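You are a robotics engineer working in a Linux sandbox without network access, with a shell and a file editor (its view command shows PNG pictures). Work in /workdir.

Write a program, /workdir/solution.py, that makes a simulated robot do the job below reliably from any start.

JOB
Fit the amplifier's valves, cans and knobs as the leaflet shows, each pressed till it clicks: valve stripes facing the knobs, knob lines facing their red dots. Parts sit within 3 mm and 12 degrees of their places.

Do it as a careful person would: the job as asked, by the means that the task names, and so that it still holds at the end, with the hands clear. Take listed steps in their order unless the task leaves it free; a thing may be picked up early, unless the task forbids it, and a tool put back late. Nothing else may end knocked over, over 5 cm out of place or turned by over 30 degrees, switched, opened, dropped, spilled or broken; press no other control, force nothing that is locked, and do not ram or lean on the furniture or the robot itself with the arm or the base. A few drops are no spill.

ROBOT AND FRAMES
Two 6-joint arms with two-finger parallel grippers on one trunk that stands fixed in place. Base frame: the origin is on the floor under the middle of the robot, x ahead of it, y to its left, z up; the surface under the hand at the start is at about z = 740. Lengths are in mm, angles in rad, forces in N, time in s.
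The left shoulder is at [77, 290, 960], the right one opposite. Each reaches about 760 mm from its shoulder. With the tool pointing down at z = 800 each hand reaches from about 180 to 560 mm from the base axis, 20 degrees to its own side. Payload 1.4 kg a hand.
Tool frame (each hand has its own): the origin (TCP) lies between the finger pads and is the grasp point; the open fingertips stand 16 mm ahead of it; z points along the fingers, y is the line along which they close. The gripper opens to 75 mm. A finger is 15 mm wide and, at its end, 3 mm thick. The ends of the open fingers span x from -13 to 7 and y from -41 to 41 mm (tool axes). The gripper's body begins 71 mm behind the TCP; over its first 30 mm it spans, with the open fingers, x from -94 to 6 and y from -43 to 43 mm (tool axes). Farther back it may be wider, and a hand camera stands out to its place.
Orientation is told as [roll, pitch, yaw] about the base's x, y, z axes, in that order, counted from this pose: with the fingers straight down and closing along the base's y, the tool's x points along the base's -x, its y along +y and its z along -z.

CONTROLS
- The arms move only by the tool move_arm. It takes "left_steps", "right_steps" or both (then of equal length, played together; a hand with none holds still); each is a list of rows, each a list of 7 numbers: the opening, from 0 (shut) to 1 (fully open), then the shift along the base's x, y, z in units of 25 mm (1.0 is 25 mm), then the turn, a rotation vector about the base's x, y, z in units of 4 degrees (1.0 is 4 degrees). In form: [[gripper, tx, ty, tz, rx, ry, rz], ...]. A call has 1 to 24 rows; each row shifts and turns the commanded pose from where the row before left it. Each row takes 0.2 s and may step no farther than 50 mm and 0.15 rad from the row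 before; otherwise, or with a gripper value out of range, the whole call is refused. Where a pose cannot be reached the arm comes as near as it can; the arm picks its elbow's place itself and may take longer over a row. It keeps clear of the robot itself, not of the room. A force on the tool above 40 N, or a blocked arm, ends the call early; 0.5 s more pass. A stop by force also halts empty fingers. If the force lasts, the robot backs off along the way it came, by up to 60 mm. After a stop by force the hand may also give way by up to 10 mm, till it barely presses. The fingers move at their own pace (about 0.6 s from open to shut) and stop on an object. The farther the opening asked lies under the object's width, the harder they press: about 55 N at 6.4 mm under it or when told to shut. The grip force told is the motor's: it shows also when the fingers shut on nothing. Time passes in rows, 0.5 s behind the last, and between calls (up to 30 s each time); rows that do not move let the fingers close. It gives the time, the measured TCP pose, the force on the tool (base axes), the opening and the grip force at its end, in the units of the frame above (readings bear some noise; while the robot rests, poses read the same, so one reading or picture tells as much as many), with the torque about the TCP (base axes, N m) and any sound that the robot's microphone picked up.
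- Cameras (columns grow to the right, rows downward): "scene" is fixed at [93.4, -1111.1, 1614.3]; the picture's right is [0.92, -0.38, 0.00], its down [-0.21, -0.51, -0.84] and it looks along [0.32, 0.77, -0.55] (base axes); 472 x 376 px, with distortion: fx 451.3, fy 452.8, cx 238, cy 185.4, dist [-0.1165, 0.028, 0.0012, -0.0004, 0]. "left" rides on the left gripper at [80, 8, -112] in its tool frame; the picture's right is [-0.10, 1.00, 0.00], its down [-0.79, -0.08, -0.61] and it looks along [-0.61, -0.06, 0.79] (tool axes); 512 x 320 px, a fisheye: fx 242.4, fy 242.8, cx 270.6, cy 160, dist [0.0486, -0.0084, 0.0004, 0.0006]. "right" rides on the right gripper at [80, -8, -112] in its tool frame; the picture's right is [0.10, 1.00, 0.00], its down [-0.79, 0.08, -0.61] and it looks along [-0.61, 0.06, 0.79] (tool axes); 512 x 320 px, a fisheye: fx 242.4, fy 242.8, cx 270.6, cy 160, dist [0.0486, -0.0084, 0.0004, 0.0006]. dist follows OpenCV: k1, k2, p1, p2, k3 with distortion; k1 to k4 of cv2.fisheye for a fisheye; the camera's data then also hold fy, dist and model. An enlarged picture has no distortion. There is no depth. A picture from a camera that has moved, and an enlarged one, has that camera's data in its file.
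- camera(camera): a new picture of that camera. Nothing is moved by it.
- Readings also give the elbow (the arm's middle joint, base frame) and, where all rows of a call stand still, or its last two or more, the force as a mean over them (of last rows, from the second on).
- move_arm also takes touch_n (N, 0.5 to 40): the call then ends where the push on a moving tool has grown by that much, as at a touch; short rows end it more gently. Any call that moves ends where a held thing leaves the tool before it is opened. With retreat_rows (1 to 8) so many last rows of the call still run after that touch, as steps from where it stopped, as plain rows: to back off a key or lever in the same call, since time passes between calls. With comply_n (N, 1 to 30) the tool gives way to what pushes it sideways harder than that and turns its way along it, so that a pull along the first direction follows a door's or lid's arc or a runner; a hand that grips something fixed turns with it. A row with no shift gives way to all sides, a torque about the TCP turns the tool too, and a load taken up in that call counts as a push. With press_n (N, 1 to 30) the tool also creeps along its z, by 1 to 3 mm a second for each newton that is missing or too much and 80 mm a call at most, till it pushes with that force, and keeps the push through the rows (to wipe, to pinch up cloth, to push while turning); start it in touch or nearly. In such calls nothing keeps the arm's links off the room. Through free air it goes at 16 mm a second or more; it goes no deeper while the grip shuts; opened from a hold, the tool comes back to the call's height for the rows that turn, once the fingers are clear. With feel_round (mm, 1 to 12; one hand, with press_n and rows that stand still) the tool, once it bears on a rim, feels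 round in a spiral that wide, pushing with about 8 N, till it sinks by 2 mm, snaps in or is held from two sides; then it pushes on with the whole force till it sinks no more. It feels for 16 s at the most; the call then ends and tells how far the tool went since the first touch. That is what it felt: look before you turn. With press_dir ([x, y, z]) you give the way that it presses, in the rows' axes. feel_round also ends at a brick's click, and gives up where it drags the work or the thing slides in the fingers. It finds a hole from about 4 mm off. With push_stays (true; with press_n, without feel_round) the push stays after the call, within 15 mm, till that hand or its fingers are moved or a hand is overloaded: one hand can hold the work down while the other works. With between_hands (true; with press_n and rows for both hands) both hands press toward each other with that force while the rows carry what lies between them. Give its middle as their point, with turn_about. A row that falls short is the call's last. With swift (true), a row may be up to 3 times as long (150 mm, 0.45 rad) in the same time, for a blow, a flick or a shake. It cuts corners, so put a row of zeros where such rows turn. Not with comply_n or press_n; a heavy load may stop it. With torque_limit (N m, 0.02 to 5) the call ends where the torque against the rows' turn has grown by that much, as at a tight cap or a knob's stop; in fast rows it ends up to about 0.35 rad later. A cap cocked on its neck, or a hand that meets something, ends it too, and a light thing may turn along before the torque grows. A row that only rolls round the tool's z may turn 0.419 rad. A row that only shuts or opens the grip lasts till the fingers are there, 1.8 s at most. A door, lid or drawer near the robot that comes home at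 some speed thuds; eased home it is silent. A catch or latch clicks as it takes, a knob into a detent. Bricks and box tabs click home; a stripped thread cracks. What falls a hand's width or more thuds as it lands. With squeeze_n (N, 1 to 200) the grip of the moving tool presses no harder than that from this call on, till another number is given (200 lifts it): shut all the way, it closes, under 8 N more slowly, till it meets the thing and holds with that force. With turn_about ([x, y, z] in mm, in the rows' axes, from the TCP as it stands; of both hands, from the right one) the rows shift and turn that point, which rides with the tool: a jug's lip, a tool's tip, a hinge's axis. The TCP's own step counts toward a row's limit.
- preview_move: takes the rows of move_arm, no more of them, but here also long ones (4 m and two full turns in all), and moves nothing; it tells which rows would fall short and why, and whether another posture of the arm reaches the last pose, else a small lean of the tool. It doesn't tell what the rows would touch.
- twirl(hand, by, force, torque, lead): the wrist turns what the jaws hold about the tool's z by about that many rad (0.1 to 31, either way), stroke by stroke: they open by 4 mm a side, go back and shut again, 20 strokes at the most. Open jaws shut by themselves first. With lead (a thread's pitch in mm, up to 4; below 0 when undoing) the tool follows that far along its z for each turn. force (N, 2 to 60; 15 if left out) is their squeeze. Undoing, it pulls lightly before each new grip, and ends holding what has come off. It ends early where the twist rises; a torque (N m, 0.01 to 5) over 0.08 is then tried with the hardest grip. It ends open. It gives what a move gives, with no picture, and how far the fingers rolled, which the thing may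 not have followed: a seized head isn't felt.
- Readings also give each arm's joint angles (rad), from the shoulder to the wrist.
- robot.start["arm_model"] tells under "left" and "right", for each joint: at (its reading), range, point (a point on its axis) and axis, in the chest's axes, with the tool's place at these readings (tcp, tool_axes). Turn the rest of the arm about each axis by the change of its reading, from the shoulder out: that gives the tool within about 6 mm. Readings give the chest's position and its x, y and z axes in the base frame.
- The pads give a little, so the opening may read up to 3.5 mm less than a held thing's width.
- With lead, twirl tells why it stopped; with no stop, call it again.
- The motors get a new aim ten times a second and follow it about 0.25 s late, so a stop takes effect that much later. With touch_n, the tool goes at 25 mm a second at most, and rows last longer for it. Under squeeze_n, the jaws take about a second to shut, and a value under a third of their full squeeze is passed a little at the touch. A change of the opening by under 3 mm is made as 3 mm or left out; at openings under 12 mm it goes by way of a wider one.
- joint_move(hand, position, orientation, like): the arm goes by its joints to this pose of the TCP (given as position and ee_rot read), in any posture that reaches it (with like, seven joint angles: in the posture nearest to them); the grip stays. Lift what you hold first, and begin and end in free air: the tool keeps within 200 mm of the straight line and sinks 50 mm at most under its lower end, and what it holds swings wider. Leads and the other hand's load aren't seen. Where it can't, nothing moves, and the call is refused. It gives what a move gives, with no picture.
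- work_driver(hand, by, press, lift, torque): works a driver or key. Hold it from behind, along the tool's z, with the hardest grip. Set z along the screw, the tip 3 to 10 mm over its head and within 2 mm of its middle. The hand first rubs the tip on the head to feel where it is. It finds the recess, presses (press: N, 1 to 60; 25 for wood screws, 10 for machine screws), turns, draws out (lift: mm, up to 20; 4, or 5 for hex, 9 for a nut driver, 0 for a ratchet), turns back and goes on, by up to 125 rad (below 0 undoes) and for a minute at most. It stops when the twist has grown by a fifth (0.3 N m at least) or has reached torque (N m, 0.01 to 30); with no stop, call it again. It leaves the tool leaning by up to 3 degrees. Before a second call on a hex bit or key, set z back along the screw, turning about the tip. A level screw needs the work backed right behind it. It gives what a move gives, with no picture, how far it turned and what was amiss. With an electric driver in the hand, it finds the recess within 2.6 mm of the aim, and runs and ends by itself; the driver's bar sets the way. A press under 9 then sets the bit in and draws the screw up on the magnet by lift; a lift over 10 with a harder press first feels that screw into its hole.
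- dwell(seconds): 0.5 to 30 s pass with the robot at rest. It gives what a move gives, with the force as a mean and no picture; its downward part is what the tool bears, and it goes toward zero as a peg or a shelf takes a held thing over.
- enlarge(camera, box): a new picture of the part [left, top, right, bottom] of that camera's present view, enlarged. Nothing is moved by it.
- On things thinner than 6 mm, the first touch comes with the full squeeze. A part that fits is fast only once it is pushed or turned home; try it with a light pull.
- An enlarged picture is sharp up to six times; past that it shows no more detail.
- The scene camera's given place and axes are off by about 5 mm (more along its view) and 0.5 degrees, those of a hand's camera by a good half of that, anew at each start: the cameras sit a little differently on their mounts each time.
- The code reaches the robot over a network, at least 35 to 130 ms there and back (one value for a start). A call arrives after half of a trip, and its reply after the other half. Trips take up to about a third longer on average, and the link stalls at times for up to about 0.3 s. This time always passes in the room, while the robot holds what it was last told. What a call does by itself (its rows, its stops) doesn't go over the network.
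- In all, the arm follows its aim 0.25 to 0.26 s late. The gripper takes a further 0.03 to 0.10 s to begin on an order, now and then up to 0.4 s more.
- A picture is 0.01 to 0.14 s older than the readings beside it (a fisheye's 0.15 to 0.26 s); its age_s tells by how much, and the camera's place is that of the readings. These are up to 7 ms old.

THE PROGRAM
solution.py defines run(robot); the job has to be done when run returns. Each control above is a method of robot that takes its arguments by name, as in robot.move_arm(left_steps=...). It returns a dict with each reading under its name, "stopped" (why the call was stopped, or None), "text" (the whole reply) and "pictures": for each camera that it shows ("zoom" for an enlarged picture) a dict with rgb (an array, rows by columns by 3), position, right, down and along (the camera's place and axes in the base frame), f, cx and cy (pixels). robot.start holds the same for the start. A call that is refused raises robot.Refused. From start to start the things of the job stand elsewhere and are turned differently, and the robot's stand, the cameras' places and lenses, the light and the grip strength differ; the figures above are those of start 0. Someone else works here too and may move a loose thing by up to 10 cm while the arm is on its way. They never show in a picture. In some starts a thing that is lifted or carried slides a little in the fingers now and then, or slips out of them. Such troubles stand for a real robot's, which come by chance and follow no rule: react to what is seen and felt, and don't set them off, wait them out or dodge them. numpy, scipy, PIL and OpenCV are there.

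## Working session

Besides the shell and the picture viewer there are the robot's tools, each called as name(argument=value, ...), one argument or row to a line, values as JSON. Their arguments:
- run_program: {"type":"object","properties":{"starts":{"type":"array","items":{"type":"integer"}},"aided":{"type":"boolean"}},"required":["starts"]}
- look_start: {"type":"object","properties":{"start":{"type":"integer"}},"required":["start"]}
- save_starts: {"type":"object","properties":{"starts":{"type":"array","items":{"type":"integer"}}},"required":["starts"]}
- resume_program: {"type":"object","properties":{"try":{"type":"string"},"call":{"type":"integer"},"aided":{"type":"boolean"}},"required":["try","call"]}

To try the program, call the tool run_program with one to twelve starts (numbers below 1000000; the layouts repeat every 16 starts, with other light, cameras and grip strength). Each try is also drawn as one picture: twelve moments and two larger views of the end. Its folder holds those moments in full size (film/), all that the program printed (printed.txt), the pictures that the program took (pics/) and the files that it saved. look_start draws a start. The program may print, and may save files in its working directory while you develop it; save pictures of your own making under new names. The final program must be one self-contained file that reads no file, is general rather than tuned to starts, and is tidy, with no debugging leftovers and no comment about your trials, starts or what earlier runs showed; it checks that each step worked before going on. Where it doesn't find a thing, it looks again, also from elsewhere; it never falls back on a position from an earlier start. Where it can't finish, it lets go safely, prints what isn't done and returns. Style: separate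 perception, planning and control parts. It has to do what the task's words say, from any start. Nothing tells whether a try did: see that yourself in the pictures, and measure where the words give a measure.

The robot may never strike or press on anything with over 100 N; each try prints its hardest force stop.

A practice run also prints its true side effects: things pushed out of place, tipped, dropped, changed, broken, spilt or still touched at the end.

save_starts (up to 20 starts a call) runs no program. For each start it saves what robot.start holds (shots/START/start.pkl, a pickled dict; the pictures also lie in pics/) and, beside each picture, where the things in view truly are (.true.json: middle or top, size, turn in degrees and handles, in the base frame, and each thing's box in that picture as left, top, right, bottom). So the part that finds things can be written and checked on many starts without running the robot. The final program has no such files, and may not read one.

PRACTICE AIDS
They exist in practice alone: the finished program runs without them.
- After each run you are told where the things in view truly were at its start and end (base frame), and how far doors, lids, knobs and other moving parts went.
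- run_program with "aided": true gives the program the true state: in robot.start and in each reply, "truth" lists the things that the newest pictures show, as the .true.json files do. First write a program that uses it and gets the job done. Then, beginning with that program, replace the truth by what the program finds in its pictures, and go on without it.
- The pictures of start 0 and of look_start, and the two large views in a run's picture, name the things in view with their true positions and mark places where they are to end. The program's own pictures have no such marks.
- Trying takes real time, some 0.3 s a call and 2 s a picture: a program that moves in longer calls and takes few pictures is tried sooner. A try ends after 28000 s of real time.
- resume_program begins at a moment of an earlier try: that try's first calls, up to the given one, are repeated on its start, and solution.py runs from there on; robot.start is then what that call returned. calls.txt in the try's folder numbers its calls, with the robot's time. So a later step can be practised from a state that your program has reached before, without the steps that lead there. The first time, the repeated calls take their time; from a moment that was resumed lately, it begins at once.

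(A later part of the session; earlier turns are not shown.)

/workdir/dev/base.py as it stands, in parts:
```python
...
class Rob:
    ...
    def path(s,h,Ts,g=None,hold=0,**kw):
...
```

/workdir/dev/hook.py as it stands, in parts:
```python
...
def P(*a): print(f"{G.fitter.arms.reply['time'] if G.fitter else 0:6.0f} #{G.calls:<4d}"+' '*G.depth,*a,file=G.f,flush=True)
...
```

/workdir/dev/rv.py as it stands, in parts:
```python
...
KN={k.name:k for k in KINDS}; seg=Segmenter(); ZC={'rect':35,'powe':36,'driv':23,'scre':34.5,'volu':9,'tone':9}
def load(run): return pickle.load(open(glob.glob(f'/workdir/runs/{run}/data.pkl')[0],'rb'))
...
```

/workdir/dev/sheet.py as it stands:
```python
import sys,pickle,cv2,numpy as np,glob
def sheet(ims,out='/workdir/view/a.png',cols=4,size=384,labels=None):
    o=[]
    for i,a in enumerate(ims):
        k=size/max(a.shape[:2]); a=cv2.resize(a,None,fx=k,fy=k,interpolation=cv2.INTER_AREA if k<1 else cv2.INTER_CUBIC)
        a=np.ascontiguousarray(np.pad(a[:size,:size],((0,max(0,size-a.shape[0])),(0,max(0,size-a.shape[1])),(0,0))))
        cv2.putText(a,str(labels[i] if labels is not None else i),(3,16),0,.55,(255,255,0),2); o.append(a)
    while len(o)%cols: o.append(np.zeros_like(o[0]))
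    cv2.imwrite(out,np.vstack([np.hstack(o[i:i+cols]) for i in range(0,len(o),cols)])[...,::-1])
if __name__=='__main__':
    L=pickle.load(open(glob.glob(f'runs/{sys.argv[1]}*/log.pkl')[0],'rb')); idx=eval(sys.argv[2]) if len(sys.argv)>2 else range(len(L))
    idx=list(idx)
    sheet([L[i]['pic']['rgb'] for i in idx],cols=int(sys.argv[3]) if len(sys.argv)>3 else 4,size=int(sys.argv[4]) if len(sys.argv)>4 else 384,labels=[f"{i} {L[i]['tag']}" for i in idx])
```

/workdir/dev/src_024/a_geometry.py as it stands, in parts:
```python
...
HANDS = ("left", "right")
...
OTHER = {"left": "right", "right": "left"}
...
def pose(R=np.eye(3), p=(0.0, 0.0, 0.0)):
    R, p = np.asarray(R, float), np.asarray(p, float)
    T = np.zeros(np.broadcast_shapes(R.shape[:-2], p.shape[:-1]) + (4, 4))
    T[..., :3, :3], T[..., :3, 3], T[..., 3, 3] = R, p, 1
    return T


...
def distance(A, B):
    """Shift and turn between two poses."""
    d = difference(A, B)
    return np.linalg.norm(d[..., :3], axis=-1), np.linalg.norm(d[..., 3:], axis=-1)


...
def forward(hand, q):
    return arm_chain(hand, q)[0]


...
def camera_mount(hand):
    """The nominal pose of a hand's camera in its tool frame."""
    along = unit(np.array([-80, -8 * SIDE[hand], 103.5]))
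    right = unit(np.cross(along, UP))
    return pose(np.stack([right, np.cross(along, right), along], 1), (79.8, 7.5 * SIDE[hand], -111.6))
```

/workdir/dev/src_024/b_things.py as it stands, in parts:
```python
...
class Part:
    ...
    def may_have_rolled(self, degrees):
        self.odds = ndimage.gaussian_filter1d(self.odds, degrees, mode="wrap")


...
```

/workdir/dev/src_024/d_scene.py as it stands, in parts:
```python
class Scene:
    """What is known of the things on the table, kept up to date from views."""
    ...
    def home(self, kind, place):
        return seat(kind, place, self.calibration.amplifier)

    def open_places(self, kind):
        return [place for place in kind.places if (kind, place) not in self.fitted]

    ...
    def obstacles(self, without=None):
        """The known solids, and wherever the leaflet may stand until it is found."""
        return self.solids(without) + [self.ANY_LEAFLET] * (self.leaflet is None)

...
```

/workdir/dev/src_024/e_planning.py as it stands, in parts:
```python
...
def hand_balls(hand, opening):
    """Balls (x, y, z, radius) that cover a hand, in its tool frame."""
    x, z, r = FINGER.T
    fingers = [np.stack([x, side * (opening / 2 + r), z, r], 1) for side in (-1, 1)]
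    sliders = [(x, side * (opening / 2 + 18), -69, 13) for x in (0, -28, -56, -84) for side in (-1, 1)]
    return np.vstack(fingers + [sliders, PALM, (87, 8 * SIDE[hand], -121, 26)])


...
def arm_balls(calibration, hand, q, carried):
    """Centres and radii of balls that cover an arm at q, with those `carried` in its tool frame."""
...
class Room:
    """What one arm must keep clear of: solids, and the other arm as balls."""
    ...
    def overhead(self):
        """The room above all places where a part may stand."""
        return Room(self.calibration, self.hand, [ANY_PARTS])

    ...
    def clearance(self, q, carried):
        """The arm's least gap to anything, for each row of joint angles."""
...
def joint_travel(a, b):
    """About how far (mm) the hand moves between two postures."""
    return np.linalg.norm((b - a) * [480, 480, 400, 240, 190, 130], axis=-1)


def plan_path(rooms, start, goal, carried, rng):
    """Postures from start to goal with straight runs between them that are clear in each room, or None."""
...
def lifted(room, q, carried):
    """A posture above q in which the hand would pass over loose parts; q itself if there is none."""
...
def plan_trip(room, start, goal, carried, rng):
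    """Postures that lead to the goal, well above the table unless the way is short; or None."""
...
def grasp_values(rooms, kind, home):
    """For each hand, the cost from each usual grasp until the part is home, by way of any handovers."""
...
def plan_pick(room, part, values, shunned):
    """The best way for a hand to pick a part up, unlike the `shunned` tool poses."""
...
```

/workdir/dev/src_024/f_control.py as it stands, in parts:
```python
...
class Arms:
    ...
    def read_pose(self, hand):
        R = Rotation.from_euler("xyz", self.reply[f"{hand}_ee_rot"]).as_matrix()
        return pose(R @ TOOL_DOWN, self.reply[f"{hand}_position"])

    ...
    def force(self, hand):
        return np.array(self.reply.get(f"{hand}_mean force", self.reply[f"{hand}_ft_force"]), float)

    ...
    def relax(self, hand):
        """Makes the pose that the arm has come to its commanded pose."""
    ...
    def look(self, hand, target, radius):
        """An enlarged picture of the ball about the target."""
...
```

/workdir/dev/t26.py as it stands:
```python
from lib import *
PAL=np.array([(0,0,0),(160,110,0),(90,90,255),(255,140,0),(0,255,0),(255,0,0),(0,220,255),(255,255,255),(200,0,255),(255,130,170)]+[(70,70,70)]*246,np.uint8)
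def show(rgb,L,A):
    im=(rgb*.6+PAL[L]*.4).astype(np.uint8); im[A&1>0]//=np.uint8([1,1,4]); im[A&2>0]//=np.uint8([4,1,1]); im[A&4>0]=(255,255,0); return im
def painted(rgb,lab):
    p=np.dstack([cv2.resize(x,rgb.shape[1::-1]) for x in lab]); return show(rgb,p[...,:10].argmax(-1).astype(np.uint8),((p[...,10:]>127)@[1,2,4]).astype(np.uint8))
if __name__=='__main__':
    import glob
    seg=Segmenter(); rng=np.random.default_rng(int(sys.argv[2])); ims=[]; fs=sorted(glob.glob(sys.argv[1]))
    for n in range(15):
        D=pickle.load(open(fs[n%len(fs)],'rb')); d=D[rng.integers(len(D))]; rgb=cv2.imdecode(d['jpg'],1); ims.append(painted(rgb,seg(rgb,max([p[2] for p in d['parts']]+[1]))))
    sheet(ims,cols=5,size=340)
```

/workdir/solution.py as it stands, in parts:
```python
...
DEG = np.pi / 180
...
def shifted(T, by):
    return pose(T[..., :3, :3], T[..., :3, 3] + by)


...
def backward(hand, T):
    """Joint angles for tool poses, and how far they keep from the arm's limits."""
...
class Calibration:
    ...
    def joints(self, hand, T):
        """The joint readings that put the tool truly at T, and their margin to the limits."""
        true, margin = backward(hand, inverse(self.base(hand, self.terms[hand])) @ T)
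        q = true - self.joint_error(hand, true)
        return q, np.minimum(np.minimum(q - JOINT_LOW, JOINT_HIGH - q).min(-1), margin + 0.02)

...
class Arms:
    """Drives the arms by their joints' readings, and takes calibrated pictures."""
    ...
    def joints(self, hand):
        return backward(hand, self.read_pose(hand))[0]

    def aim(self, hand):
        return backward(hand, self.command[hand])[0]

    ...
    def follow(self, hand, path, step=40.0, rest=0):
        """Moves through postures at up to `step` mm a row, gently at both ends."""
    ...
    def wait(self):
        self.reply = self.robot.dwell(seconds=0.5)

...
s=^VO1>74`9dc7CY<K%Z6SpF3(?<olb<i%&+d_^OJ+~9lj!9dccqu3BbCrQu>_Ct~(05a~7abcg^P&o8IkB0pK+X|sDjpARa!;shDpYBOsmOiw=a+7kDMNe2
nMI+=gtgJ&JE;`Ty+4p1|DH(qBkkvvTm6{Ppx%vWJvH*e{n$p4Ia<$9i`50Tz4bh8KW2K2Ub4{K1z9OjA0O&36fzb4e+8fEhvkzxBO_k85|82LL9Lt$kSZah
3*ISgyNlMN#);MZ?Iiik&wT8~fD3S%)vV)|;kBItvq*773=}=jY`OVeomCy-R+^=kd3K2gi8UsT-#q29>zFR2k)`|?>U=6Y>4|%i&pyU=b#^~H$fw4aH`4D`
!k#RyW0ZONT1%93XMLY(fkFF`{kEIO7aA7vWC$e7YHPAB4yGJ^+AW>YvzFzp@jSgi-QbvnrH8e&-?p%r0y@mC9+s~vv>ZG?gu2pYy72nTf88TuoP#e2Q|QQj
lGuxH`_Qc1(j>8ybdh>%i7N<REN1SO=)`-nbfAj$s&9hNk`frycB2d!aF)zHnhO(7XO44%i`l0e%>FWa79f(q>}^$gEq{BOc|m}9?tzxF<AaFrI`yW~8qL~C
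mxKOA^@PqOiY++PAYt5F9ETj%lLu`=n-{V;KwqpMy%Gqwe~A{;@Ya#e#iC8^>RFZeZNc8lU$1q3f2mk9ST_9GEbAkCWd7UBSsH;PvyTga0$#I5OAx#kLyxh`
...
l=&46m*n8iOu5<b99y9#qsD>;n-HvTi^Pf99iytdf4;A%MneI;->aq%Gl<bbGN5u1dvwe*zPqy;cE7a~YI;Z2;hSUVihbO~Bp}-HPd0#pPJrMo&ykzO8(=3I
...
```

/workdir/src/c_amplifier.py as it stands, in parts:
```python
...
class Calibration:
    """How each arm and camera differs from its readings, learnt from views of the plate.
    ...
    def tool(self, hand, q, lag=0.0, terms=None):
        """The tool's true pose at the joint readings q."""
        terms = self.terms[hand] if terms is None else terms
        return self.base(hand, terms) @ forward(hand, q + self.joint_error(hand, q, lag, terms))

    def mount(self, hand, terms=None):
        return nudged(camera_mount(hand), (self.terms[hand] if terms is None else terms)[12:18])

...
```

```bash
cd /workdir/dev && cat ../runs/024_start0/pics/762_zoom.json; cat > t46.py <<'E'
from rv import *
D=load('024_start0'); cal=Calibration(); cal.terms,cal.places=D['cal']; print(cal.terms['left']*np.r_[[57.3]*6,1,1,1,[57.3]*3,1,1,1,[57.3]*4])
for i in (250,251,252,253,257,261,265,269):
    d=D['views'][i]; print(i,d['on_plate'],d['camera'][:3,3].round(),(cal.tool('left',d['q'],d['lag'])@cal.mount('left'))[:3,3].round(),(forward('left',d['q'])@camera_mount('left'))[:3,3].round(), d['amp'][:3,3].round(1))
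E
python t46.py
```

```text
{"position": [307.6, -58.9, 1042.4], "right": [-0.2314, 0.6978, 0.6779], "down": [0.6463, -0.4106, 0.6432], "along": [0.7272, 0.587, -0.356], "f": 445.0, "cx": 191.4, "cy": 428.8, "age_s": 0.214}[-0.01  0.39  0.28  4.46  1.64 -2.82  8.45 -0.72 -4.74  0.14 -1.26  0.01 -0.89 -0.55 -0.45  0.04 -0.06  0.01 -0.14]
250 False [608. 423. 999.] [608. 423. 999.] [ 607.  422. 1006.] [440.  -76.3 795. ]
251 False [620. 159. 971.] [620. 159. 971.] [628. 156. 986.] [440.  -76.3 795. ]
252 False [340. 260. 923.] [340. 260. 923.] [349. 252. 926.] [440.  -76.3 795. ]
253 False [601. 421. 911.] [601. 421. 911.] [600. 419. 912.] [440.  -76.3 795. ]
257 False [594. 417. 908.] [594. 417. 908.] [593. 416. 909.] [440.  -76.3 795. ]
261 False [601. 430. 908.] [601. 430. 908.] [600. 426. 909.] [440.  -76.3 795. ]
265 False [607. 389. 941.] [607. 389. 941.] [604. 385. 942.] [440.  -76.3 795. ]
269 False [585. 389. 913.] [585. 389. 913.] [583. 386. 913.] [440.  -76.3 795. ]
```

```bash
cd /workdir/runs/024_start0/pics && ls | wc -l; grep -l '"f": 590.8' *.json | head; for f in $(grep -l '"f": 590.8\|"f": 575.8\|"f": 597.6\|"f": 549.4' *.json); do echo $f; cat $f; echo; done; ls ../film; cat ../printed.txt | tail -12
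```

```text
564
823_zoom.json
137_zoom.json
{"position": [442.0, 53.9, 871.7], "right": [-0.4235, 0.9043, -0.0536], "down": [0.0628, 0.0883, 0.9941], "along": [0.9037, 0.4176, -0.0942], "f": 597.6, "cx": 248.7, "cy": 407.7, "age_s": 0.232}
330_zoom.json
{"position": [319.1, 69.2, 1051.5], "right": [-0.1968, 0.5581, -0.8061], "down": [0.4651, 0.777, 0.4242], "along": [0.8631, -0.2915, -0.4125], "f": 549.4, "cx": 304.5, "cy": 437.9, "age_s": 0.236}
489_zoom.json
{"position": [436.2, 44.4, 1083.3], "right": [0.5628, -0.6746, 0.4777], "down": [-0.5014, 0.1808, 0.846], "along": [-0.6571, -0.7157, -0.2365], "f": 575.8, "cx": 294.3, "cy": 406.1, "age_s": 0.231}
823_zoom.json
{"position": [599.4, 418.6, 912.2], "right": [0.9908, -0.0573, 0.1225], "down": [-0.1311, -0.6316, 0.7641], "along": [0.0336, -0.7731, -0.6333], "f": 590.8, "cx": 282.1, "cy": 422.7, "age_s": 0.251}
835_zoom.json
{"position": [592.5, 415.2, 908.9], "right": [0.9948, -0.031, 0.0967], "down": [-0.093, -0.6605, 0.745], "along": [0.0408, -0.7502, -0.66], "f": 575.8, "cx": 260.4, "cy": 415.2, "age_s": 0.254}
846_zoom.json
{"position": [599.8, 426.0, 909.5], "right": [0.99, -0.0408, 0.1357], "down": [-0.132, -0.6126, 0.7792], "along": [0.0513, -0.7894, -0.6118], "f": 597.6, "cx": 296.8, "cy": 416.9, "age_s": 0.229}
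868_zoom.json
{"position": [582.6, 385.4, 913.1], "right": [0.9739, -0.0428, 0.2231], "down": [-0.1709, -0.785, 0.5955], "along": [0.1496, -0.6181, -0.7717], "f": 549.4, "cx": 265.7, "cy": 381.5, "age_s": 0.244}
00_0s.png
01_52s.png
02_95s.png
03_163s.png
04_288s.png
05_403s.png
06_622s.png
07_815s.png
08_1009s.png
09_1251s.png
10_1464s.png
11_1769s.png
Trying again: there is nowhere to set the rectifier valve down.
Trying again: there is nowhere to set the rectifier valve down.
Trying again: a power valve has moved.
Trying again: a power valve has moved.
Trying again: a power valve has moved.
Trying again: a power valve has moved.
Trying again: the left hand is held up on its way to a power valve.
Trying again: the right arm finds no clear way.
Trying again: the right arm finds no clear way.
Trying again: the right arm finds no clear way.
Stopping: the right arm finds no clear way.
Not fitted: power valve, power valve, driver valve, driver valve, screening can, screening can, volume knob, tone knob, tone knob.
```

```bash
cd /workdir && cat dev/lib.py dev/build.py; cat > dev/exp7.py <<'E'
import sys; sys.path.insert(0,'/workdir/dev')
from lib import *
def run(robot):
    cal=Calibration(); A=Arms(robot,cal); h='left'
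    def show(t): r=A.reply; print(t,r['time'],'q',(A.joints(h)/DEG).round(1),'read',(np.array(r['left_joint angles'])/DEG).round(1),'aim',(A.aim(h)/DEG).round(1),r['left_position'],[l for l in r['text'].split('\n') if not l.startswith(('left_','right_','chest','time'))])
    ims=[]
    for q in ([-1.1,70.8,28.6,74.6,76.9,-88.9],[4,72.8,23.4,73.9,89.2,-82.9]):
        q=np.array(q)*DEG; q0=np.array([5,10.8,120,7.1,94.9,16.1])*DEG
        A.follow(h,[q0],rest=2); show('q0'); T=forward(h,q); up=backward(h,shifted(T,(-25,0,50)))[0]
        A.follow(h,[up,q],rest=2); show('q')
        for k in range(3):
            p=robot.enlarge(camera=h,box=[150,40,390,280])['pictures']['zoom']; print(p['position'],p.get('age_s')); ims.append(p['rgb']); A.wait(); show('w')
    cv2.imwrite('probe.png',np.vstack([np.hstack(ims[:3]),np.hstack(ims[3:])])[...,::-1])
E
echo "import sys; sys.path.insert(0,'/workdir/dev')
from exp7 import run" > solution.py
```

```text
"""loads src/*.py into one namespace"""
import glob as _g, pickle, sys, time, os, json
for _f in sorted(_g.glob(''+os.environ.get('SRC','/workdir/src')+'/*.py')):
    exec(compile(open(_f).read(),_f,'exec'),globals())
np.set_printoptions(precision=2,suppress=True,linewidth=170)
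sys.path.insert(0,'/workdir/dev')
from sheet import sheet
def campose(p):
    R=np.array([p['right'],p['down'],p['along']]).T; u,_,v=np.linalg.svd(R); return pose(u@v,p['position'])
def rtcp(r,h): return pose(Rotation.from_euler('xyz',r[h+'_ee_rot']).as_matrix()@TOOL_DOWN,r[h+'_position'])
def old_q(e):
    h=e['hand']; q=backward(h,campose(e['pic'])@inverse(camera_mount(h)))[0]; return q,backward(h,e['cmd'])[0]-q
def old_cal(L,verbose=False):
    cal=Calibration()
    for e in L:
        if e['tag']!='amp': continue
        h=e['hand']; q,lag=old_q(e); v=View(e['pic'],cal.tool(h,q,lag)@cal.mount(h)); t=time.time(); fix=None; how='t'
        if len(cal.sightings[h])>=3: fix=track_plate(v,inverse(cal.amplifier)@v.camera,cal.spread(h))
        if fix is None: fix=search_plate(v,cal.spread(h)); how='s'
        if fix is None: print('no fix'); continue
        if not cal.places: cal.new_place(v.camera@inverse(fix.camera))
        d=distance(cal.amplifier@fix.camera,v.camera); cal.add(h,q,lag,fix); t1=time.time(); cal.solve()
        if verbose: print(f"{h[0]}{how} {len(fix.dots)} {d[0]:.1f}mm {d[1]/DEG:.2f}d {t1-t:.1f}+{time.time()-t1:.1f}s",end=' | ')
    return cal
def old_view(cal,e):
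    h=e['hand']; q,lag=old_q(e); return View(e['pic'],cal.tool(h,q,lag)@cal.mount(h))
import glob,sys
parts=[open(f).read().strip('\n') for f in sorted(glob.glob('/workdir/src/*.py'))]
s='\n\n\n'.join(parts)+'\n'
if len(sys.argv)>1: s+='\n\n'+open('/workdir/dev/hook.py').read()+''.join(open(f'/workdir/dev/{a}.py').read() for a in sys.argv[2:])
open('/workdir/solution.py','w').write(s); compile(s,'solution.py','exec'); print(len(s),s.count('\n'))
```

run_program(
  starts=[0],
  aided=true,
)

```text
start 0: the program ran to its end; ended at 23 s after 16 calls; force stops 1, the hardest at 40 N; side effects: none; picture: runs/025_start0/film.png
truly, at the start (base frame, mm): valve amplifier middle [447.0, -80.0, 796.0], turned 176.0 degrees; rectifier valve middle [595.0, 136.0, 793.0], turned -55.0 degrees; power valve middle [597.0, 305.0, 755.0], turned 179.0 degrees; power valve middle [648.0, -414.0, 755.0], turned -47.0 degrees; driver valve middle [525.0, 204.0, 781.0], turned -75.0 degrees; driver valve middle [508.0, -346.0, 781.0], turned -128.0 degrees; screening can middle [463.0, 114.0, 780.0], turned 116.0 degrees; screening can middle [494.0, -260.0, 780.0], turned -43.0 degrees; tone knob middle [455.0, 170.0, 767.0], turned -50.0 degrees; volume knob middle [430.0, -319.0, 767.0], turned 99.0 degrees; tone knob middle [453.0, -375.0, 767.0], turned 175.0 degrees; valve board middle [525.0, 170.0, 749.0], turned -90.0 degrees; knob board middle [507.0, -312.0, 749.0], turned -88.0 degrees
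truly, at the end (base frame, mm): valve amplifier middle [447.0, -80.0, 796.0], turned 176.0 degrees; rectifier valve middle [595.0, 136.0, 793.0], turned -55.0 degrees; power valve middle [597.0, 305.0, 755.0], turned 179.0 degrees; power valve middle [648.0, -414.0, 755.0], turned -47.0 degrees; driver valve middle [525.0, 204.0, 781.0], turned -75.0 degrees; driver valve middle [508.0, -346.0, 781.0], turned -128.0 degrees; screening can middle [463.0, 114.0, 780.0], turned 116.0 degrees; screening can middle [494.0, -260.0, 780.0], turned -43.0 degrees; tone knob middle [455.0, 170.0, 767.0], turned -50.0 degrees; volume knob middle [430.0, -319.0, 767.0], turned 99.0 degrees; tone knob middle [453.0, -375.0, 767.0], turned 175.0 degrees; valve board middle [525.0, 170.0, 749.0], turned -90.0 degrees; knob board middle [507.0, -312.0, 749.0], turned -88.0 degrees; amplifier leaflet middle [784.0, -41.0, 873.0], turned -83.0 degrees
q0 2.8 q [  5.2  11.2 119.4   8.1  94.6  16.3] read [  5.2  11.3   0.  119.2   8.2  94.6  16.4] aim [  5.   10.8 120.    7.1  94.9  16.1] [482.2, 262.8, 896.5] ["left joints allow a turn about the tool's z of: [2.443, -1.745]"]
q 7.3 q [ -0.9  69.1  29.9  73.   77.1 -88.5] read [ -0.9  69.1   0.   29.9  73.   77.1 -88.6] aim [ -1.1  70.8  28.6  74.6  76.9 -88.9] [610.7, 314.7, 830.9] ["left joints allow a turn about the tool's z of: [0.349, 0.0]"]
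[602.1 416.9 919.8] 0.237
w 8.4 q [ -0.9  69.9  29.3  73.4  77.1 -88.6] read [ -0.9  69.5   0.   30.   73.   77.1 -88.6] aim [ -1.1  70.8  28.6  74.6  76.9 -88.9] [610.2, 314.7, 827.4] []
[602.4 417.1 918.4] 0.259
w 9.5 q [ -0.9  69.9  29.   72.7  77.1 -88.5] read [ -0.9  70.    0.   28.7  72.8  77.1 -88.6] aim [ -1.1  70.8  28.6  74.6  76.9 -88.9] [614.0, 314.8, 828.6] []
[605.1 417.  919.2] 0.248
w 10.6 q [ -0.9  70.   28.9  72.7  77.1 -88.5] read [ -1.   70.    0.   28.7  72.8  77.1 -88.6] aim [ -1.1  70.8  28.6  74.6  76.9 -88.9] [614.1, 314.8, 828.5] []
q0 15.0 q [  4.8  11.2 118.8   7.4  94.7  15.6] read [  4.8  11.2   0.  118.9   7.3  94.7  15.6] aim [  5.   10.8 120.    7.1  94.9  16.1] [487.9, 265.7, 901.5] ["left joints allow a turn about the tool's z of: [2.443, -1.745]"]
q 19.5 q [  4.1  69.5  27.1  71.3  89.3 -82.7] read [  4.1  69.8   0.   26.4  71.7  89.3 -82.7] aim [  4.   72.8  23.4  73.9  89.2 -82.9] [624.0, 301.4, 847.5] ["left joints allow a turn about the tool's z of: [0.524, 0.0]"]
[604.9 384.1 954.6] 0.256
w 20.6 q [  4.1  71.3  26.6  69.9  89.3 -82.7] read [  4.1  71.4   0.   26.4  70.   89.3 -82.7] aim [  4.   72.8  23.4  73.9  89.2 -82.9] [628.2, 301.3, 834.0] []
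[608.6 384.  942.1] 0.245
w 22.1 q [  4.1  71.8  31.6  69.6  89.4 -82.7] read [  4.1  71.6   0.   32.1  69.3  89.4 -82.7] aim [  4.   72.8  23.4  73.9  89.2 -82.9] [608.4, 302.3, 804.5] ['stops so far: 1, the hardest at 40 N', 'stopped (left hand): the force on the tool passed its limit at 40 N (the readings are from after the stop); the commanded pose is now the measured one']
[598.4 384.4 914.1] 0.256
w 23.2 q [  4.2  73.3  30.4  70.6  89.4 -82.6] read [  4.2  73.5   0.   30.   70.8  89.4 -82.7] aim [  4.   72.8  23.4  73.9  89.2 -82.9] [605.2, 302.2, 795.9] ['stops so far: 1, the hardest at 40 N']
```

View /workdir/runs/025_start0/probe.png

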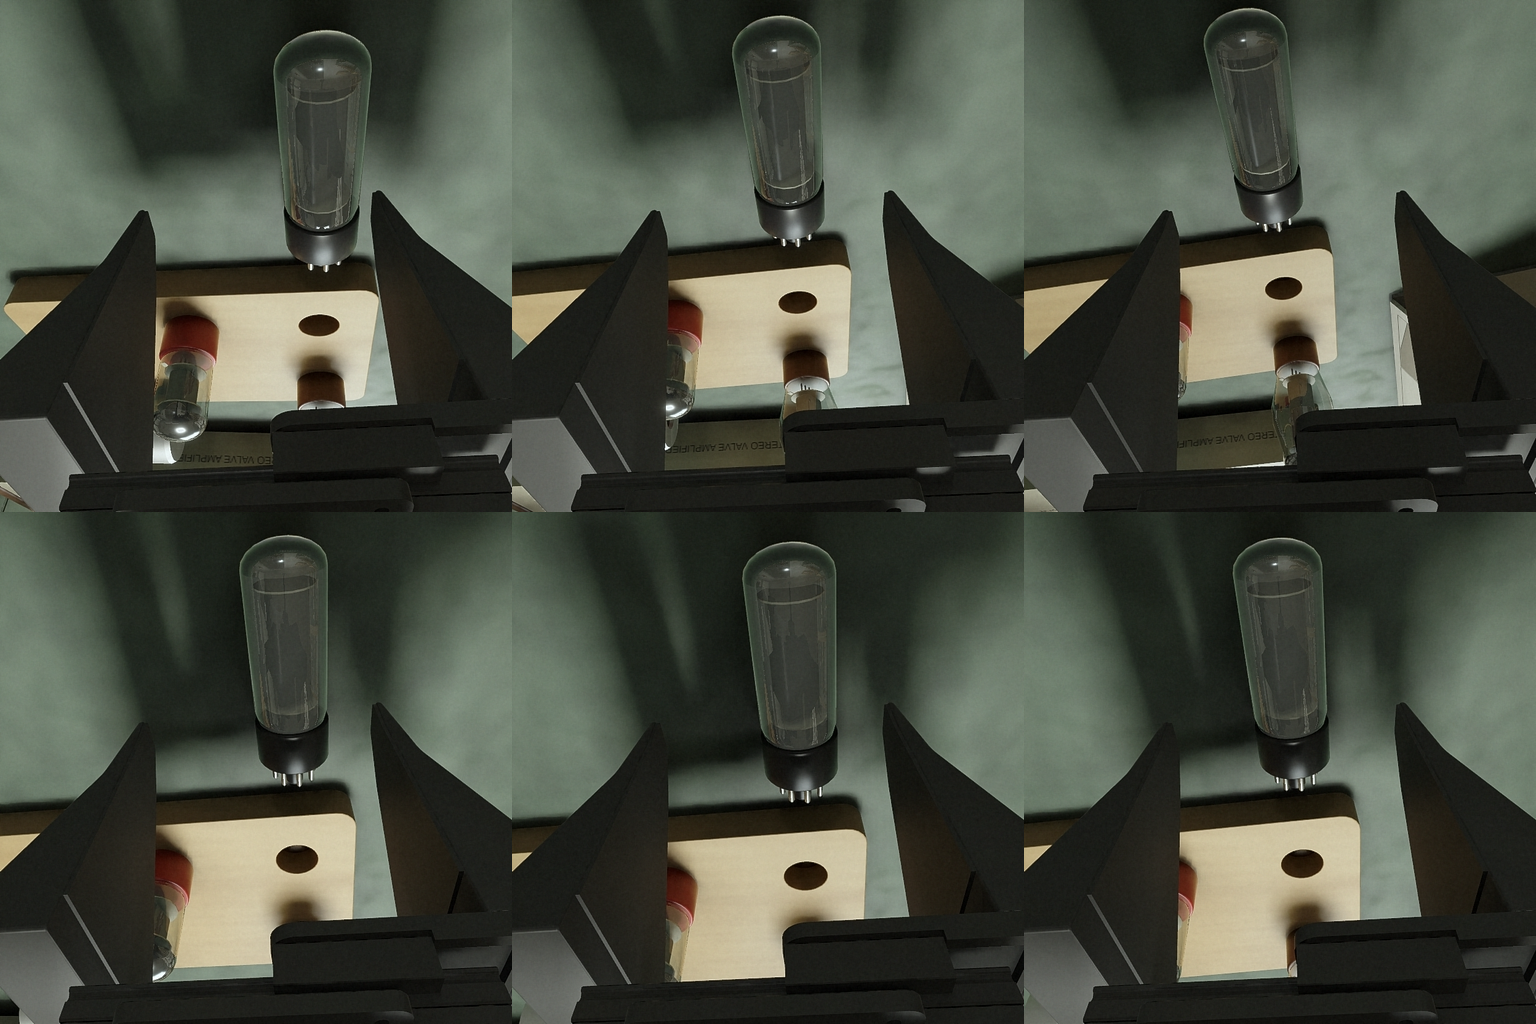

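```bash
cd /workdir && cat > dev/exp7.py <<'E'
import sys; sys.path.insert(0,'/workdir/dev')
from lib import *
def run(robot):
    cal=Calibration(); A=Arms(robot,cal)
    for h in HANDS[:1]:
      A.follow(h,[np.array([-25,10,110,10,90,0])*DEG])
      for j2,j4 in ((55,60),(62,10),(40,70)):
        for j3 in (60,50,44,39,35,31):
            q=np.array([-35,j2,j3,j4,90,0])*DEG
            try: A.follow(h,[q+np.array([0,-8,12,0,0,0])*DEG,q],rest=2)
            except Trouble as e: print(e)
            L=[A.joints(h)]; P=[A.read_pose(h)[:3,3]]; F=[A.force(h)]
            for k in range(4): A.wait(); L.append(A.joints(h)); P.append(A.read_pose(h)[:3,3]); F.append(A.force(h))
            print(j2,j3,j4,'lag',((q-L[-1])/DEG).round(1)[1:4],'ptp',(np.ptp(L,axis=0)/DEG).round(1)[1:4],np.ptp(P,axis=0).round(1),'F',np.linalg.norm(F,axis=1).max().round(),P[-1].round())
E
```

```text
(no output)
```

run_program(
  starts=[0,5],
  aided=true,
)

```text
start 0: the program ran to its end; ended at 115 s after 91 calls; force stops 0; side effects: none; picture: runs/026_start0/film.png
truly, at the start (base frame, mm): valve amplifier middle [447.0, -80.0, 796.0], turned 176.0 degrees; rectifier valve middle [595.0, 136.0, 793.0], turned -55.0 degrees; power valve middle [597.0, 305.0, 755.0], turned 179.0 degrees; power valve middle [648.0, -414.0, 755.0], turned -47.0 degrees; driver valve middle [525.0, 204.0, 781.0], turned -75.0 degrees; driver valve middle [508.0, -346.0, 781.0], turned -128.0 degrees; screening can middle [463.0, 114.0, 780.0], turned 116.0 degrees; screening can middle [494.0, -260.0, 780.0], turned -43.0 degrees; tone knob middle [455.0, 170.0, 767.0], turned -50.0 degrees; volume knob middle [430.0, -319.0, 767.0], turned 99.0 degrees; tone knob middle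 [453.0, -375.0, 767.0], turned 175.0 degrees; valve board middle [525.0, 170.0, 749.0], turned -90.0 degrees; knob board middle [507.0, -312.0, 749.0], turned -88.0 degrees
truly, at the end (base frame, mm): valve amplifier middle [447.0, -80.0, 796.0], turned 176.0 degrees; rectifier valve middle [595.0, 136.0, 793.0], turned -55.0 degrees; power valve middle [597.0, 305.0, 755.0], turned 179.0 degrees; power valve middle [648.0, -414.0, 755.0], turned -47.0 degrees; driver valve middle [525.0, 204.0, 781.0], turned -75.0 degrees; driver valve middle [508.0, -346.0, 781.0], turned -128.0 degrees; screening can middle [463.0, 114.0, 780.0], turned 116.0 degrees; screening can middle [494.0, -260.0, 780.0], turned -43.0 degrees; tone knob middle [455.0, 170.0, 767.0], turned -50.0 degrees; volume knob middle [430.0, -319.0, 767.0], turned 99.0 degrees; tone knob middle [453.0, -375.0, 767.0], turned 175.0 degrees; knob board middle [507.0, -312.0, 749.0], turned -88.0 degrees; valve board middle [525.0, 170.0, 749.0], turned -90.0 degrees
55 60 60 lag [ 0.2 -0.1  0.2] ptp [0.  0.1 0. ] [0.1 0.1 0.1] F 6.0 [439. 564. 820.]
55 50 60 lag [ 0.4 -0.4  0.3] ptp [0.  0.1 0. ] [0.  0.1 0.1] F 6.0 [477. 590. 864.]
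55 44 60 lag [ 0.7 -0.7  0.4] ptp [0. 0. 0.] [0.  0.1 0. ] F 8.0 [497. 604. 895.]
55 39 60 lag [ 0.1 -0.2  0.1] ptp [0.1 0.2 0.2] [0.  0.1 0.1] F 1.0 [512. 615. 919.]
55 35 60 lag [ 1.5 -3.   1.6] ptp [0.1 0.2 0.1] [0.2 0.2 0.4] F 10.0 [520. 621. 941.]
55 31 60 lag [ 0.4 -1.3  0.8] ptp [0.4 0.9 0.6] [0.4 0.8 0.1] F 5.0 [531. 628. 962.]
62 60 10 lag [ 0.2 -0.9  0.3] ptp [0.1 0.2 0.2] [0.2 0.2 0.4] F 7.0 [584. 666. 809.]
62 50 10 lag [ 0.9 -1.1  1. ] ptp [0.  0.1 0. ] [0.1 0.1 0. ] F 8.0 [620. 691. 888.]
62 44 10 lag [ 0.8 -0.8  0.7] ptp [0.1 0.2 0.1] [0.1 0.1 0.2] F 11.0 [636. 702. 934.]
62 39 10 lag [ 0.6 -0.9  1.3] ptp [0. 0. 0.] [0.  0.1 0.3] F 12.0 [646. 709. 974.]
62 35 10 lag [ 0.8 -0.8  0.5] ptp [0.1 0.3 0.2] [0.1 0.1 0.4] F 12.0 [ 650.  712. 1007.]
62 31 10 lag [ 0.4 -0.5  0.5] ptp [0.5 1.2 0.1] [2.2 0.  4.5] F 9.0 [ 654.  715. 1037.]
40 60 70 lag [ 0.7 -1.   0.6] ptp [0.  0.1 0. ] [0.1 0.1 0. ] F 7.0 [419. 553. 935.]
40 50 70 lag [ 0.6 -0.8  0.5] ptp [0.2 0.3 0.3] [0.  0.  0.2] F 1.0 [449. 572. 982.]
40 44 70 lag [ 0.7 -1.1  1. ] ptp [0.  0.  0.1] [0.5 0.4 0. ] F 9.0 [ 464.  583. 1013.]
40 39 70 lag [0.1 0.2 0. ] ptp [0.1 0.2 0.1] [0.3 0.5 0.3] F 11.0 [ 474.  589. 1041.]
40 35 70 lag [ 0.1  0.3 -0. ] ptp [0.3 0.6 0.4] [0.1 0.  0.1] F 9.0 [ 481.  593. 1064.]
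40 31 70 lag [ 0.9 -1.5  1. ] ptp [0.1 0.1 0.1] [0.  0.1 0.1] F 7.0 [ 485.  597. 1086.]

start 5: the program ran to its end; ended at 115 s after 91 calls; force stops 0; side effects: none; picture: runs/026_start5/film.png
truly, at the start (base frame, mm): valve amplifier middle [496.0, 12.0, 796.0], turned 173.0 degrees; rectifier valve middle [564.0, 186.0, 793.0], turned -73.0 degrees; power valve middle [585.0, 251.0, 794.0], turned -128.0 degrees; power valve middle [356.0, -257.0, 755.0], turned -89.0 degrees; driver valve middle [519.0, 272.0, 781.0], turned -93.0 degrees; driver valve middle [545.0, -403.0, 755.0], turned -178.0 degrees; screening can middle [427.0, 228.0, 780.0], turned -103.0 degrees; screening can middle [525.0, -246.0, 792.0], turned -90.0 degrees; tone knob middle [445.0, 287.0, 767.0], turned -69.0 degrees; volume knob middle [582.0, -255.0, 767.0], turned -96.0 degrees; tone knob middle [471.0, -402.0, 749.0], turned -96.0 degrees; valve board middle [508.0, 240.0, 749.0], turned -108.0 degrees; knob board middle [525.0, -280.0, 749.0], turned -90.0 degrees
truly, at the end (base frame, mm): valve amplifier middle [496.0, 12.0, 796.0], turned 173.0 degrees; rectifier valve middle [564.0, 186.0, 793.0], turned -73.0 degrees; power valve middle [585.0, 251.0, 794.0], turned -128.0 degrees; power valve middle [356.0, -257.0, 755.0], turned -89.0 degrees; driver valve middle [519.0, 272.0, 781.0], turned -93.0 degrees; driver valve middle [545.0, -403.0, 755.0], turned -178.0 degrees; screening can middle [427.0, 228.0, 780.0], turned -103.0 degrees; screening can middle [525.0, -246.0, 792.0], turned -90.0 degrees; tone knob middle [445.0, 287.0, 767.0], turned -69.0 degrees; volume knob middle [582.0, -255.0, 767.0], turned -96.0 degrees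; tone knob middle [471.0, -402.0, 749.0], turned -96.0 degrees; knob board middle [525.0, -280.0, 749.0], turned -90.0 degrees
55 60 60 lag [ 0.6 -0.7 -0.1] ptp [0.1 0.1 0.1] [0.1 0.2 0.1] F 6.0 [436. 562. 821.]
55 50 60 lag [ 0.5 -0.4 -0. ] ptp [0.1 0.  0. ] [0.2 0.2 0.4] F 2.0 [475. 591. 864.]
55 44 60 lag [ 1.  -1.   0.3] ptp [0. 0. 0.] [0.  0.  0.1] F 1.0 [495. 604. 896.]
55 39 60 lag [ 0.2  0.7 -0.6] ptp [0.2 0.4 0.3] [0.  0.1 0.3] F 6.0 [511. 616. 924.]
55 35 60 lag [ 1.4 -1.   0.3] ptp [0.1 0.3 0.2] [0.1 0.  0.4] F 4.0 [520. 622. 949.]
55 31 60 lag [ 0.6 -0.2  0. ] ptp [0.3 0.5 0.4] [0.1 0.  0.4] F 3.0 [530. 629. 970.]
62 60 10 lag [ 0.8 -0.  -0.3] ptp [0. 0. 0.] [0.  0.  0.2] F 6.0 [586. 669. 819.]
62 50 10 lag [ 0.8 -1.  -0. ] ptp [0.1 0.3 0.3] [0.1 0.1 0. ] F 7.0 [618. 690. 885.]
62 44 10 lag [ 1.  -0.8  0.2] ptp [0. 0. 0.] [0.  0.  0.2] F 5.0 [634. 702. 936.]
62 39 10 lag [ 0.8  0.4 -0.9] ptp [0.2 0.4 0.3] [0.2 0.2 0.6] F 5.0 [643. 709. 978.]
62 35 10 lag [ 0.4 -0.1 -0.6] ptp [0.2 0.3 0.2] [0.  0.1 0.7] F 2.0 [ 649.  713. 1003.]
62 31 10 lag [ 0.2  0.5 -0.5] ptp [0.1 0.6 0.2] [0.2 0.4 3.4] F 5.0 [ 654.  715. 1039.]
40 60 70 lag [ 1.  -1.5  0.6] ptp [0.  0.1 0. ] [0.1 0.1 0. ] F 3.0 [418. 550. 936.]
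40 50 70 lag [ 0.7 -1.1  0.3] ptp [0.  0.1 0. ] [0.1 0.  0.1] F 7.0 [448. 571. 981.]
40 44 70 lag [ 0.9 -1.2  0.1] ptp [0.1 0.1 0.1] [0.1 0.1 0.1] F 5.0 [ 461.  581. 1013.]
40 39 70 lag [ 0.4  0.2 -0.2] ptp [0.  0.1 0.1] [0.  0.  0.2] F 1.0 [ 472.  589. 1043.]
40 35 70 lag [ 0.8 -1.1  0.3] ptp [0.  0.1 0. ] [0.  0.  0.1] F 7.0 [ 478.  593. 1063.]
40 31 70 lag [ 0.6 -0.8  0.1] ptp [0.2 0.1 0.1] [0.1 0.2 1. ] F 4.0 [ 483.  596. 1085.]
```

```bash
cd /workdir && cat > dev/exp7.py <<'E'
import sys; sys.path.insert(0,'/workdir/dev')
from lib import *
def run(robot):
    cal=Calibration(); A=Arms(robot,cal); h='left'
    A.follow(h,[np.array([-25,10,110,10,90,0])*DEG])
    for j2,j6,z in ((70,-88,835),(70,0,835),(78,-88,800),(62,-88,880)):
        for j3 in (48,42,37,33,29):
            Q=np.array([[-30,j2,j3,j4,80,j6] for j4 in range(-20,80)])*DEG; q=Q[np.argmin(np.abs(forward(h,Q)[:,2,3]-z))]
            try: A.follow(h,[backward(h,shifted(forward(h,q),(-35,-20,50)))[0],q],rest=2)
            except Trouble as e: print(e)
            P=[A.read_pose(h)[:3,3]]; F=[A.force(h)]
            for k in (.5,.7,.6): A.reply=robot.dwell(seconds=k); P.append(A.read_pose(h)[:3,3]); F.append(A.force(h))
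            print((q/DEG).round()[1:],'lag',((q-A.joints(h))/DEG).round(1)[1:4],np.ptp(P,axis=0).round(1),'F',np.linalg.norm(F,axis=1).max().round(),A.reply['stopped'] or '')
            A.relax(h)
E
```

```text
(no output)
```

run_program(
  starts=[0],
  aided=true,
)

```text
start 0: the program ran to its end; ended at 160 s after 121 calls; force stops 0; side effects: none; picture: runs/027_start0/film.png
truly, at the start (base frame, mm): valve amplifier middle [447.0, -80.0, 796.0], turned 176.0 degrees; rectifier valve middle [595.0, 136.0, 793.0], turned -55.0 degrees; power valve middle [597.0, 305.0, 755.0], turned 179.0 degrees; power valve middle [648.0, -414.0, 755.0], turned -47.0 degrees; driver valve middle [525.0, 204.0, 781.0], turned -75.0 degrees; driver valve middle [508.0, -346.0, 781.0], turned -128.0 degrees; screening can middle [463.0, 114.0, 780.0], turned 116.0 degrees; screening can middle [494.0, -260.0, 780.0], turned -43.0 degrees; tone knob middle [455.0, 170.0, 767.0], turned -50.0 degrees; volume knob middle [430.0, -319.0, 767.0], turned 99.0 degrees; tone knob middle [453.0, -375.0, 767.0], turned 175.0 degrees; valve board middle [525.0, 170.0, 749.0], turned -90.0 degrees; knob board middle [507.0, -312.0, 749.0], turned -88.0 degrees
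truly, at the end (base frame, mm): valve amplifier middle [447.0, -80.0, 796.0], turned 176.0 degrees; rectifier valve middle [595.0, 136.0, 793.0], turned -55.0 degrees; power valve middle [597.0, 305.0, 755.0], turned 179.0 degrees; power valve middle [648.0, -414.0, 755.0], turned -47.0 degrees; driver valve middle [525.0, 204.0, 781.0], turned -75.0 degrees; driver valve middle [508.0, -346.0, 781.0], turned -128.0 degrees; screening can middle [463.0, 114.0, 780.0], turned 116.0 degrees; screening can middle [494.0, -260.0, 780.0], turned -43.0 degrees; tone knob middle [455.0, 170.0, 767.0], turned -50.0 degrees; volume knob middle [430.0, -319.0, 767.0], turned 99.0 degrees; tone knob middle [453.0, -375.0, 767.0], turned 175.0 degrees; knob board middle [507.0, -312.0, 749.0], turned -88.0 degrees; valve board middle [525.0, 170.0, 749.0], turned -90.0 degrees
[ 70.  48.  10.  80. -88.] lag [ 0.2 -0.4  0.6] [0.1 0.2 0.2] F 9.0 
[ 70.  42.  25.  80. -88.] lag [ 0.9 -1.4  1.1] [0.  0.1 0.1] F 9.0 
[ 70.  37.  38.  80. -88.] lag [ 0.6 -0.7  0.9] [ 4.6  3.  10.8] F 12.0 
[ 70.  33.  50.  80. -88.] lag [ 0.6 -0.6  0.3] [1.7 0.9 3.3] F 12.0 
[ 70.  29.  65.  80. -88.] lag [ 2.1 -2.5  1.4] [1.1 0.7 2.6] F 12.0 
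[70. 48.  1. 80.  0.] lag [ 0.7 -1.2  1.2] [0.  0.1 0.1] F 9.0 
[70. 42. 15. 80.  0.] lag [ 0.3 -1.1  0.5] [0.4 0.1 0.8] F 12.0 
[70. 37. 29. 80.  0.] lag [-0.1 -0.2 -0.4] [0.8 0.8 0.8] F 12.0 
[70. 33. 41. 80.  0.] lag [0.3 0.1 0.2] [2.6 1.7 1.3] F 12.0 
[70. 29. 58. 80.  0.] lag [ 1.7 -2.9  1.5] [2.  1.2 3.2] F 10.0 
[ 78.  48.  -7.  80. -88.] lag [ 0.5 -1.   0.4] [0.2 0.1 0.3] F 9.0 
[ 78.  42.   6.  80. -88.] lag [-0.  -0.9 -0.1] [0.4 0.2 1.4] F 9.0 
[ 78.  37.  17.  80. -88.] lag [ 0.7 -1.2  0.6] [1.6 0.7 3.5] F 12.0 
[ 78.  33.  27.  80. -88.] lag [ 1.6 -2.   1.3] [1.7 1.2 3.6] F 13.0 
[ 78.  29.  37.  80. -88.] lag [0.3 0.1 0. ] [1.6 1.9 2.7] F 11.0 
[ 62.  48.  26.  80. -88.] lag [ 0.1  1.4 -0.9] [1.5 1.3 4.6] F 4.0 
[ 62.  42.  41.  80. -88.] lag [ 0.5 -1.1  1. ] [0.1 0.1 0.2] F 9.0 
[ 62.  37.  57.  80. -88.] lag [-0.  -0.4  0.4] [0.4 2.2 1.4] F 8.0 
[ 62.  33.  76.  80. -88.] lag [ 0.6 -2.   1.1] [0.7 0.6 0.9] F 7.0 
[ 62.  29.  79.  80. -88.] lag [ 0.9 -1.7  1.1] [1.1 1.  1.9] F 11.0
```

```bash
cd /workdir
cat > dev/t47.py <<'E'
from rv import *
def state(D,i):
    d=D['views'][i]; S=Scene.__new__(Scene); S.calibration=cal=Calibration(); cal.terms,cal.places=D['cal']; S.boards,S.leaflet=d['boards'],d['leaflet']; S.loose=[Part(KN[n],T) for n,T,_ in d['loose']]; S.fitted=[(KN[n],p) for n,p in d['fitted']]; S.explored=True
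    for p,(_,_,o) in zip(S.loose,d['loose']):
        if o: p.odds=np.eye(360)[0]; p.may_have_rolled(2)
    return S,d
if __name__=='__main__':
  for run,i,c in (('024_start0',272,(646,-402,755)),('024_start0',275,(646,-402,755)),('024_start0',278,(646,-402,755)),('024_start2',171,(570,254,800))):
    D=load(run); S,d=state(D,i); cal=S.calibration; h=d['hand']; part=min(S.loose,key=lambda p:np.linalg.norm(p.middle-c)); rng=np.random.default_rng(0)
    rooms={k:Room(cal,k,S.obstacles(part)) for k in HANDS}
    for place in S.open_places(part.kind):
        val=grasp_values(rooms,part.kind,S.home(part.kind,place)); pk=plan_pick(rooms[h],part,val[h],[])
        room=Room(cal,h,S.obstacles(),arm_balls(cal,OTHER[h],d['other'][0],hand_balls(OTHER[h],d['other'][1]))); car=hand_balls(h,pk.opening); q,m=cal.joints(h,pk.way[0]); t=time.time()
        path=plan_trip(room,d['q'],q,car,rng)
        print(run,i,round(pk.cost,1),(d['q']/DEG).round(),(q/DEG).round(),m.round(2),room.clearance(np.array([d['q'],q]),car),room.overhead().clearance(np.array([d['q'],q]),car),lifted(room,q,car) is q,path and len(path),round(time.time()-t,1))
E
cd dev && python t47.py
```

```text
024_start0 272 7.2 [-25.  24. 116. -12.  61. -70.] [-20.  59.  66.  25.  58. -42.] 0.38 [40.    8.52] [ 40.   -68.14] False None 6.9
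024_start0 272 5.6 [-25.  24. 116. -12.  61. -70.] [-20.  59.  66.  25.  58. -42.] 0.38 [40.    8.52] [ 40.   -68.14] False None 6.8
024_start0 275 7.1 [  3.  39.  81.  28. 128.   4.] [-22.  71.  40.  49.  49. -61.] 0.15 [40.    5.36] [ 40. -70.] False None 6.6
024_start0 275 5.5 [  3.  39.  81.  28. 128.   4.] [-22.  71.  40.  49.  49. -61.] 0.15 [40.    5.36] [ 40. -70.] False None 7.0
024_start0 278 7.2 [  1.  33.  95.  11. 116. 103.] [-22.  71.  41.  48.  48. -61.] 0.16 [40.    5.19] [ 40.   -71.46] False None 6.8
024_start0 278 5.6 [  1.  33.  95.  11. 116. 103.] [-22.  71.  41.  48.  48. -61.] 0.16 [40.    5.19] [ 40.   -71.46] False None 7.1
024_start2 171 1.3 [ 20.  23. 110.  12. 111. -69.] [ -0.  61.  45.  76.  90. 106.] 0.19 [40.    7.61] [ 40.   -19.05] False 2 5.9
024_start2 171 7.8 [ 20.  23. 110.  12. 111. -69.] [ -7.  37.  90.  28.  52. -50.] 0.58 [40.   17.94] [40.   -5.43] False 3 0.0
```

```bash
cd /workdir/dev && cat > t48.py <<'E'
from t47 import *
for run,i,c in (('024_start0',272,(646,-402,755)),('024_start2',171,(570,254,800))):
    D=load(run); S,d=state(D,i); cal=S.calibration; h=d['hand']; part=min(S.loose,key=lambda p:np.linalg.norm(p.middle-c)); rng=np.random.default_rng(0)
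    rooms={k:Room(cal,k,S.obstacles(part)) for k in HANDS}; place=S.open_places(part.kind)[0]
    val=grasp_values(rooms,part.kind,S.home(part.kind,place)); pk=plan_pick(rooms[h],part,val[h],[])
    room=Room(cal,h,S.obstacles(),arm_balls(cal,OTHER[h],d['other'][0],hand_balls(OTHER[h],d['other'][1]))); car=hand_balls(h,pk.opening); q,m=cal.joints(h,pk.way[0]); up=lifted(room,q,car)
    Q=np.linspace(q,up,12); print(pk.way[0][:3,2],pk.way[0][:3,3],cal.tool(h,up)[:3,3],joint_travel(q,up),room.clearance(Q,car),room.overhead().clearance(Q,car))
    C,R=arm_balls(cal,h,q,car)
    print(sorted([(round((s.distance(C)-R).min(),1),int(np.argmin(s.distance(C)-R)),s.pose[:3,3].round().tolist()) for s in room.solids])[:4])
    print(bool(plan_path([room,room.overhead()],d['q'],up,car,rng)),bool(plan_path([room,room.overhead()],up,q,car,rng)))
E
python t48.py
```

```text
[ 0.59  0.35 -0.73] [ 611.29 -429.14  794.17] [ 568.37 -419.1   882.31] 167.40385271836283 [ 8.52  9.43 10.5  11.72 13.09 14.59 16.21 17.95 19.79 21.71 40.   40.  ] [-68.14 -59.55 -51.07 -42.69 -34.42 -26.27 -18.23 -10.32  -2.54   5.12  12.63  40.  ]
[(np.float64(8.5), 79, [-25.0, 0.0, 500.0]), (np.float64(15.1), 0, [626.0, -428.0, 755.0]), (np.float64(19.8), 0, [614.0, -440.0, 755.0]), (np.float64(27.3), 1, [656.0, -397.0, 754.0])]
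True False
[ 0.  0. -1.] [570.38 257.14 842.93] [550.96 258.77 882.03] 75.6688850568613 [ 7.61  6.12  4.57  3.01  1.42  1.6   4.66  8.19 11.71 15.19 18.66 22.45] [-19.05 -15.39 -11.76  -8.14  -4.54  -0.97   2.59   6.12   9.63  13.12  16.58  22.45]
[(np.float64(7.6), 26, [571.0, 256.0, 811.0]), (np.float64(20.8), 79, [-25.0, 0.0, 500.0]), (np.float64(32.8), 29, [501.0, 270.0, 798.0]), (np.float64(40.4), 25, [509.0, 194.0, 779.0])]
True False
```

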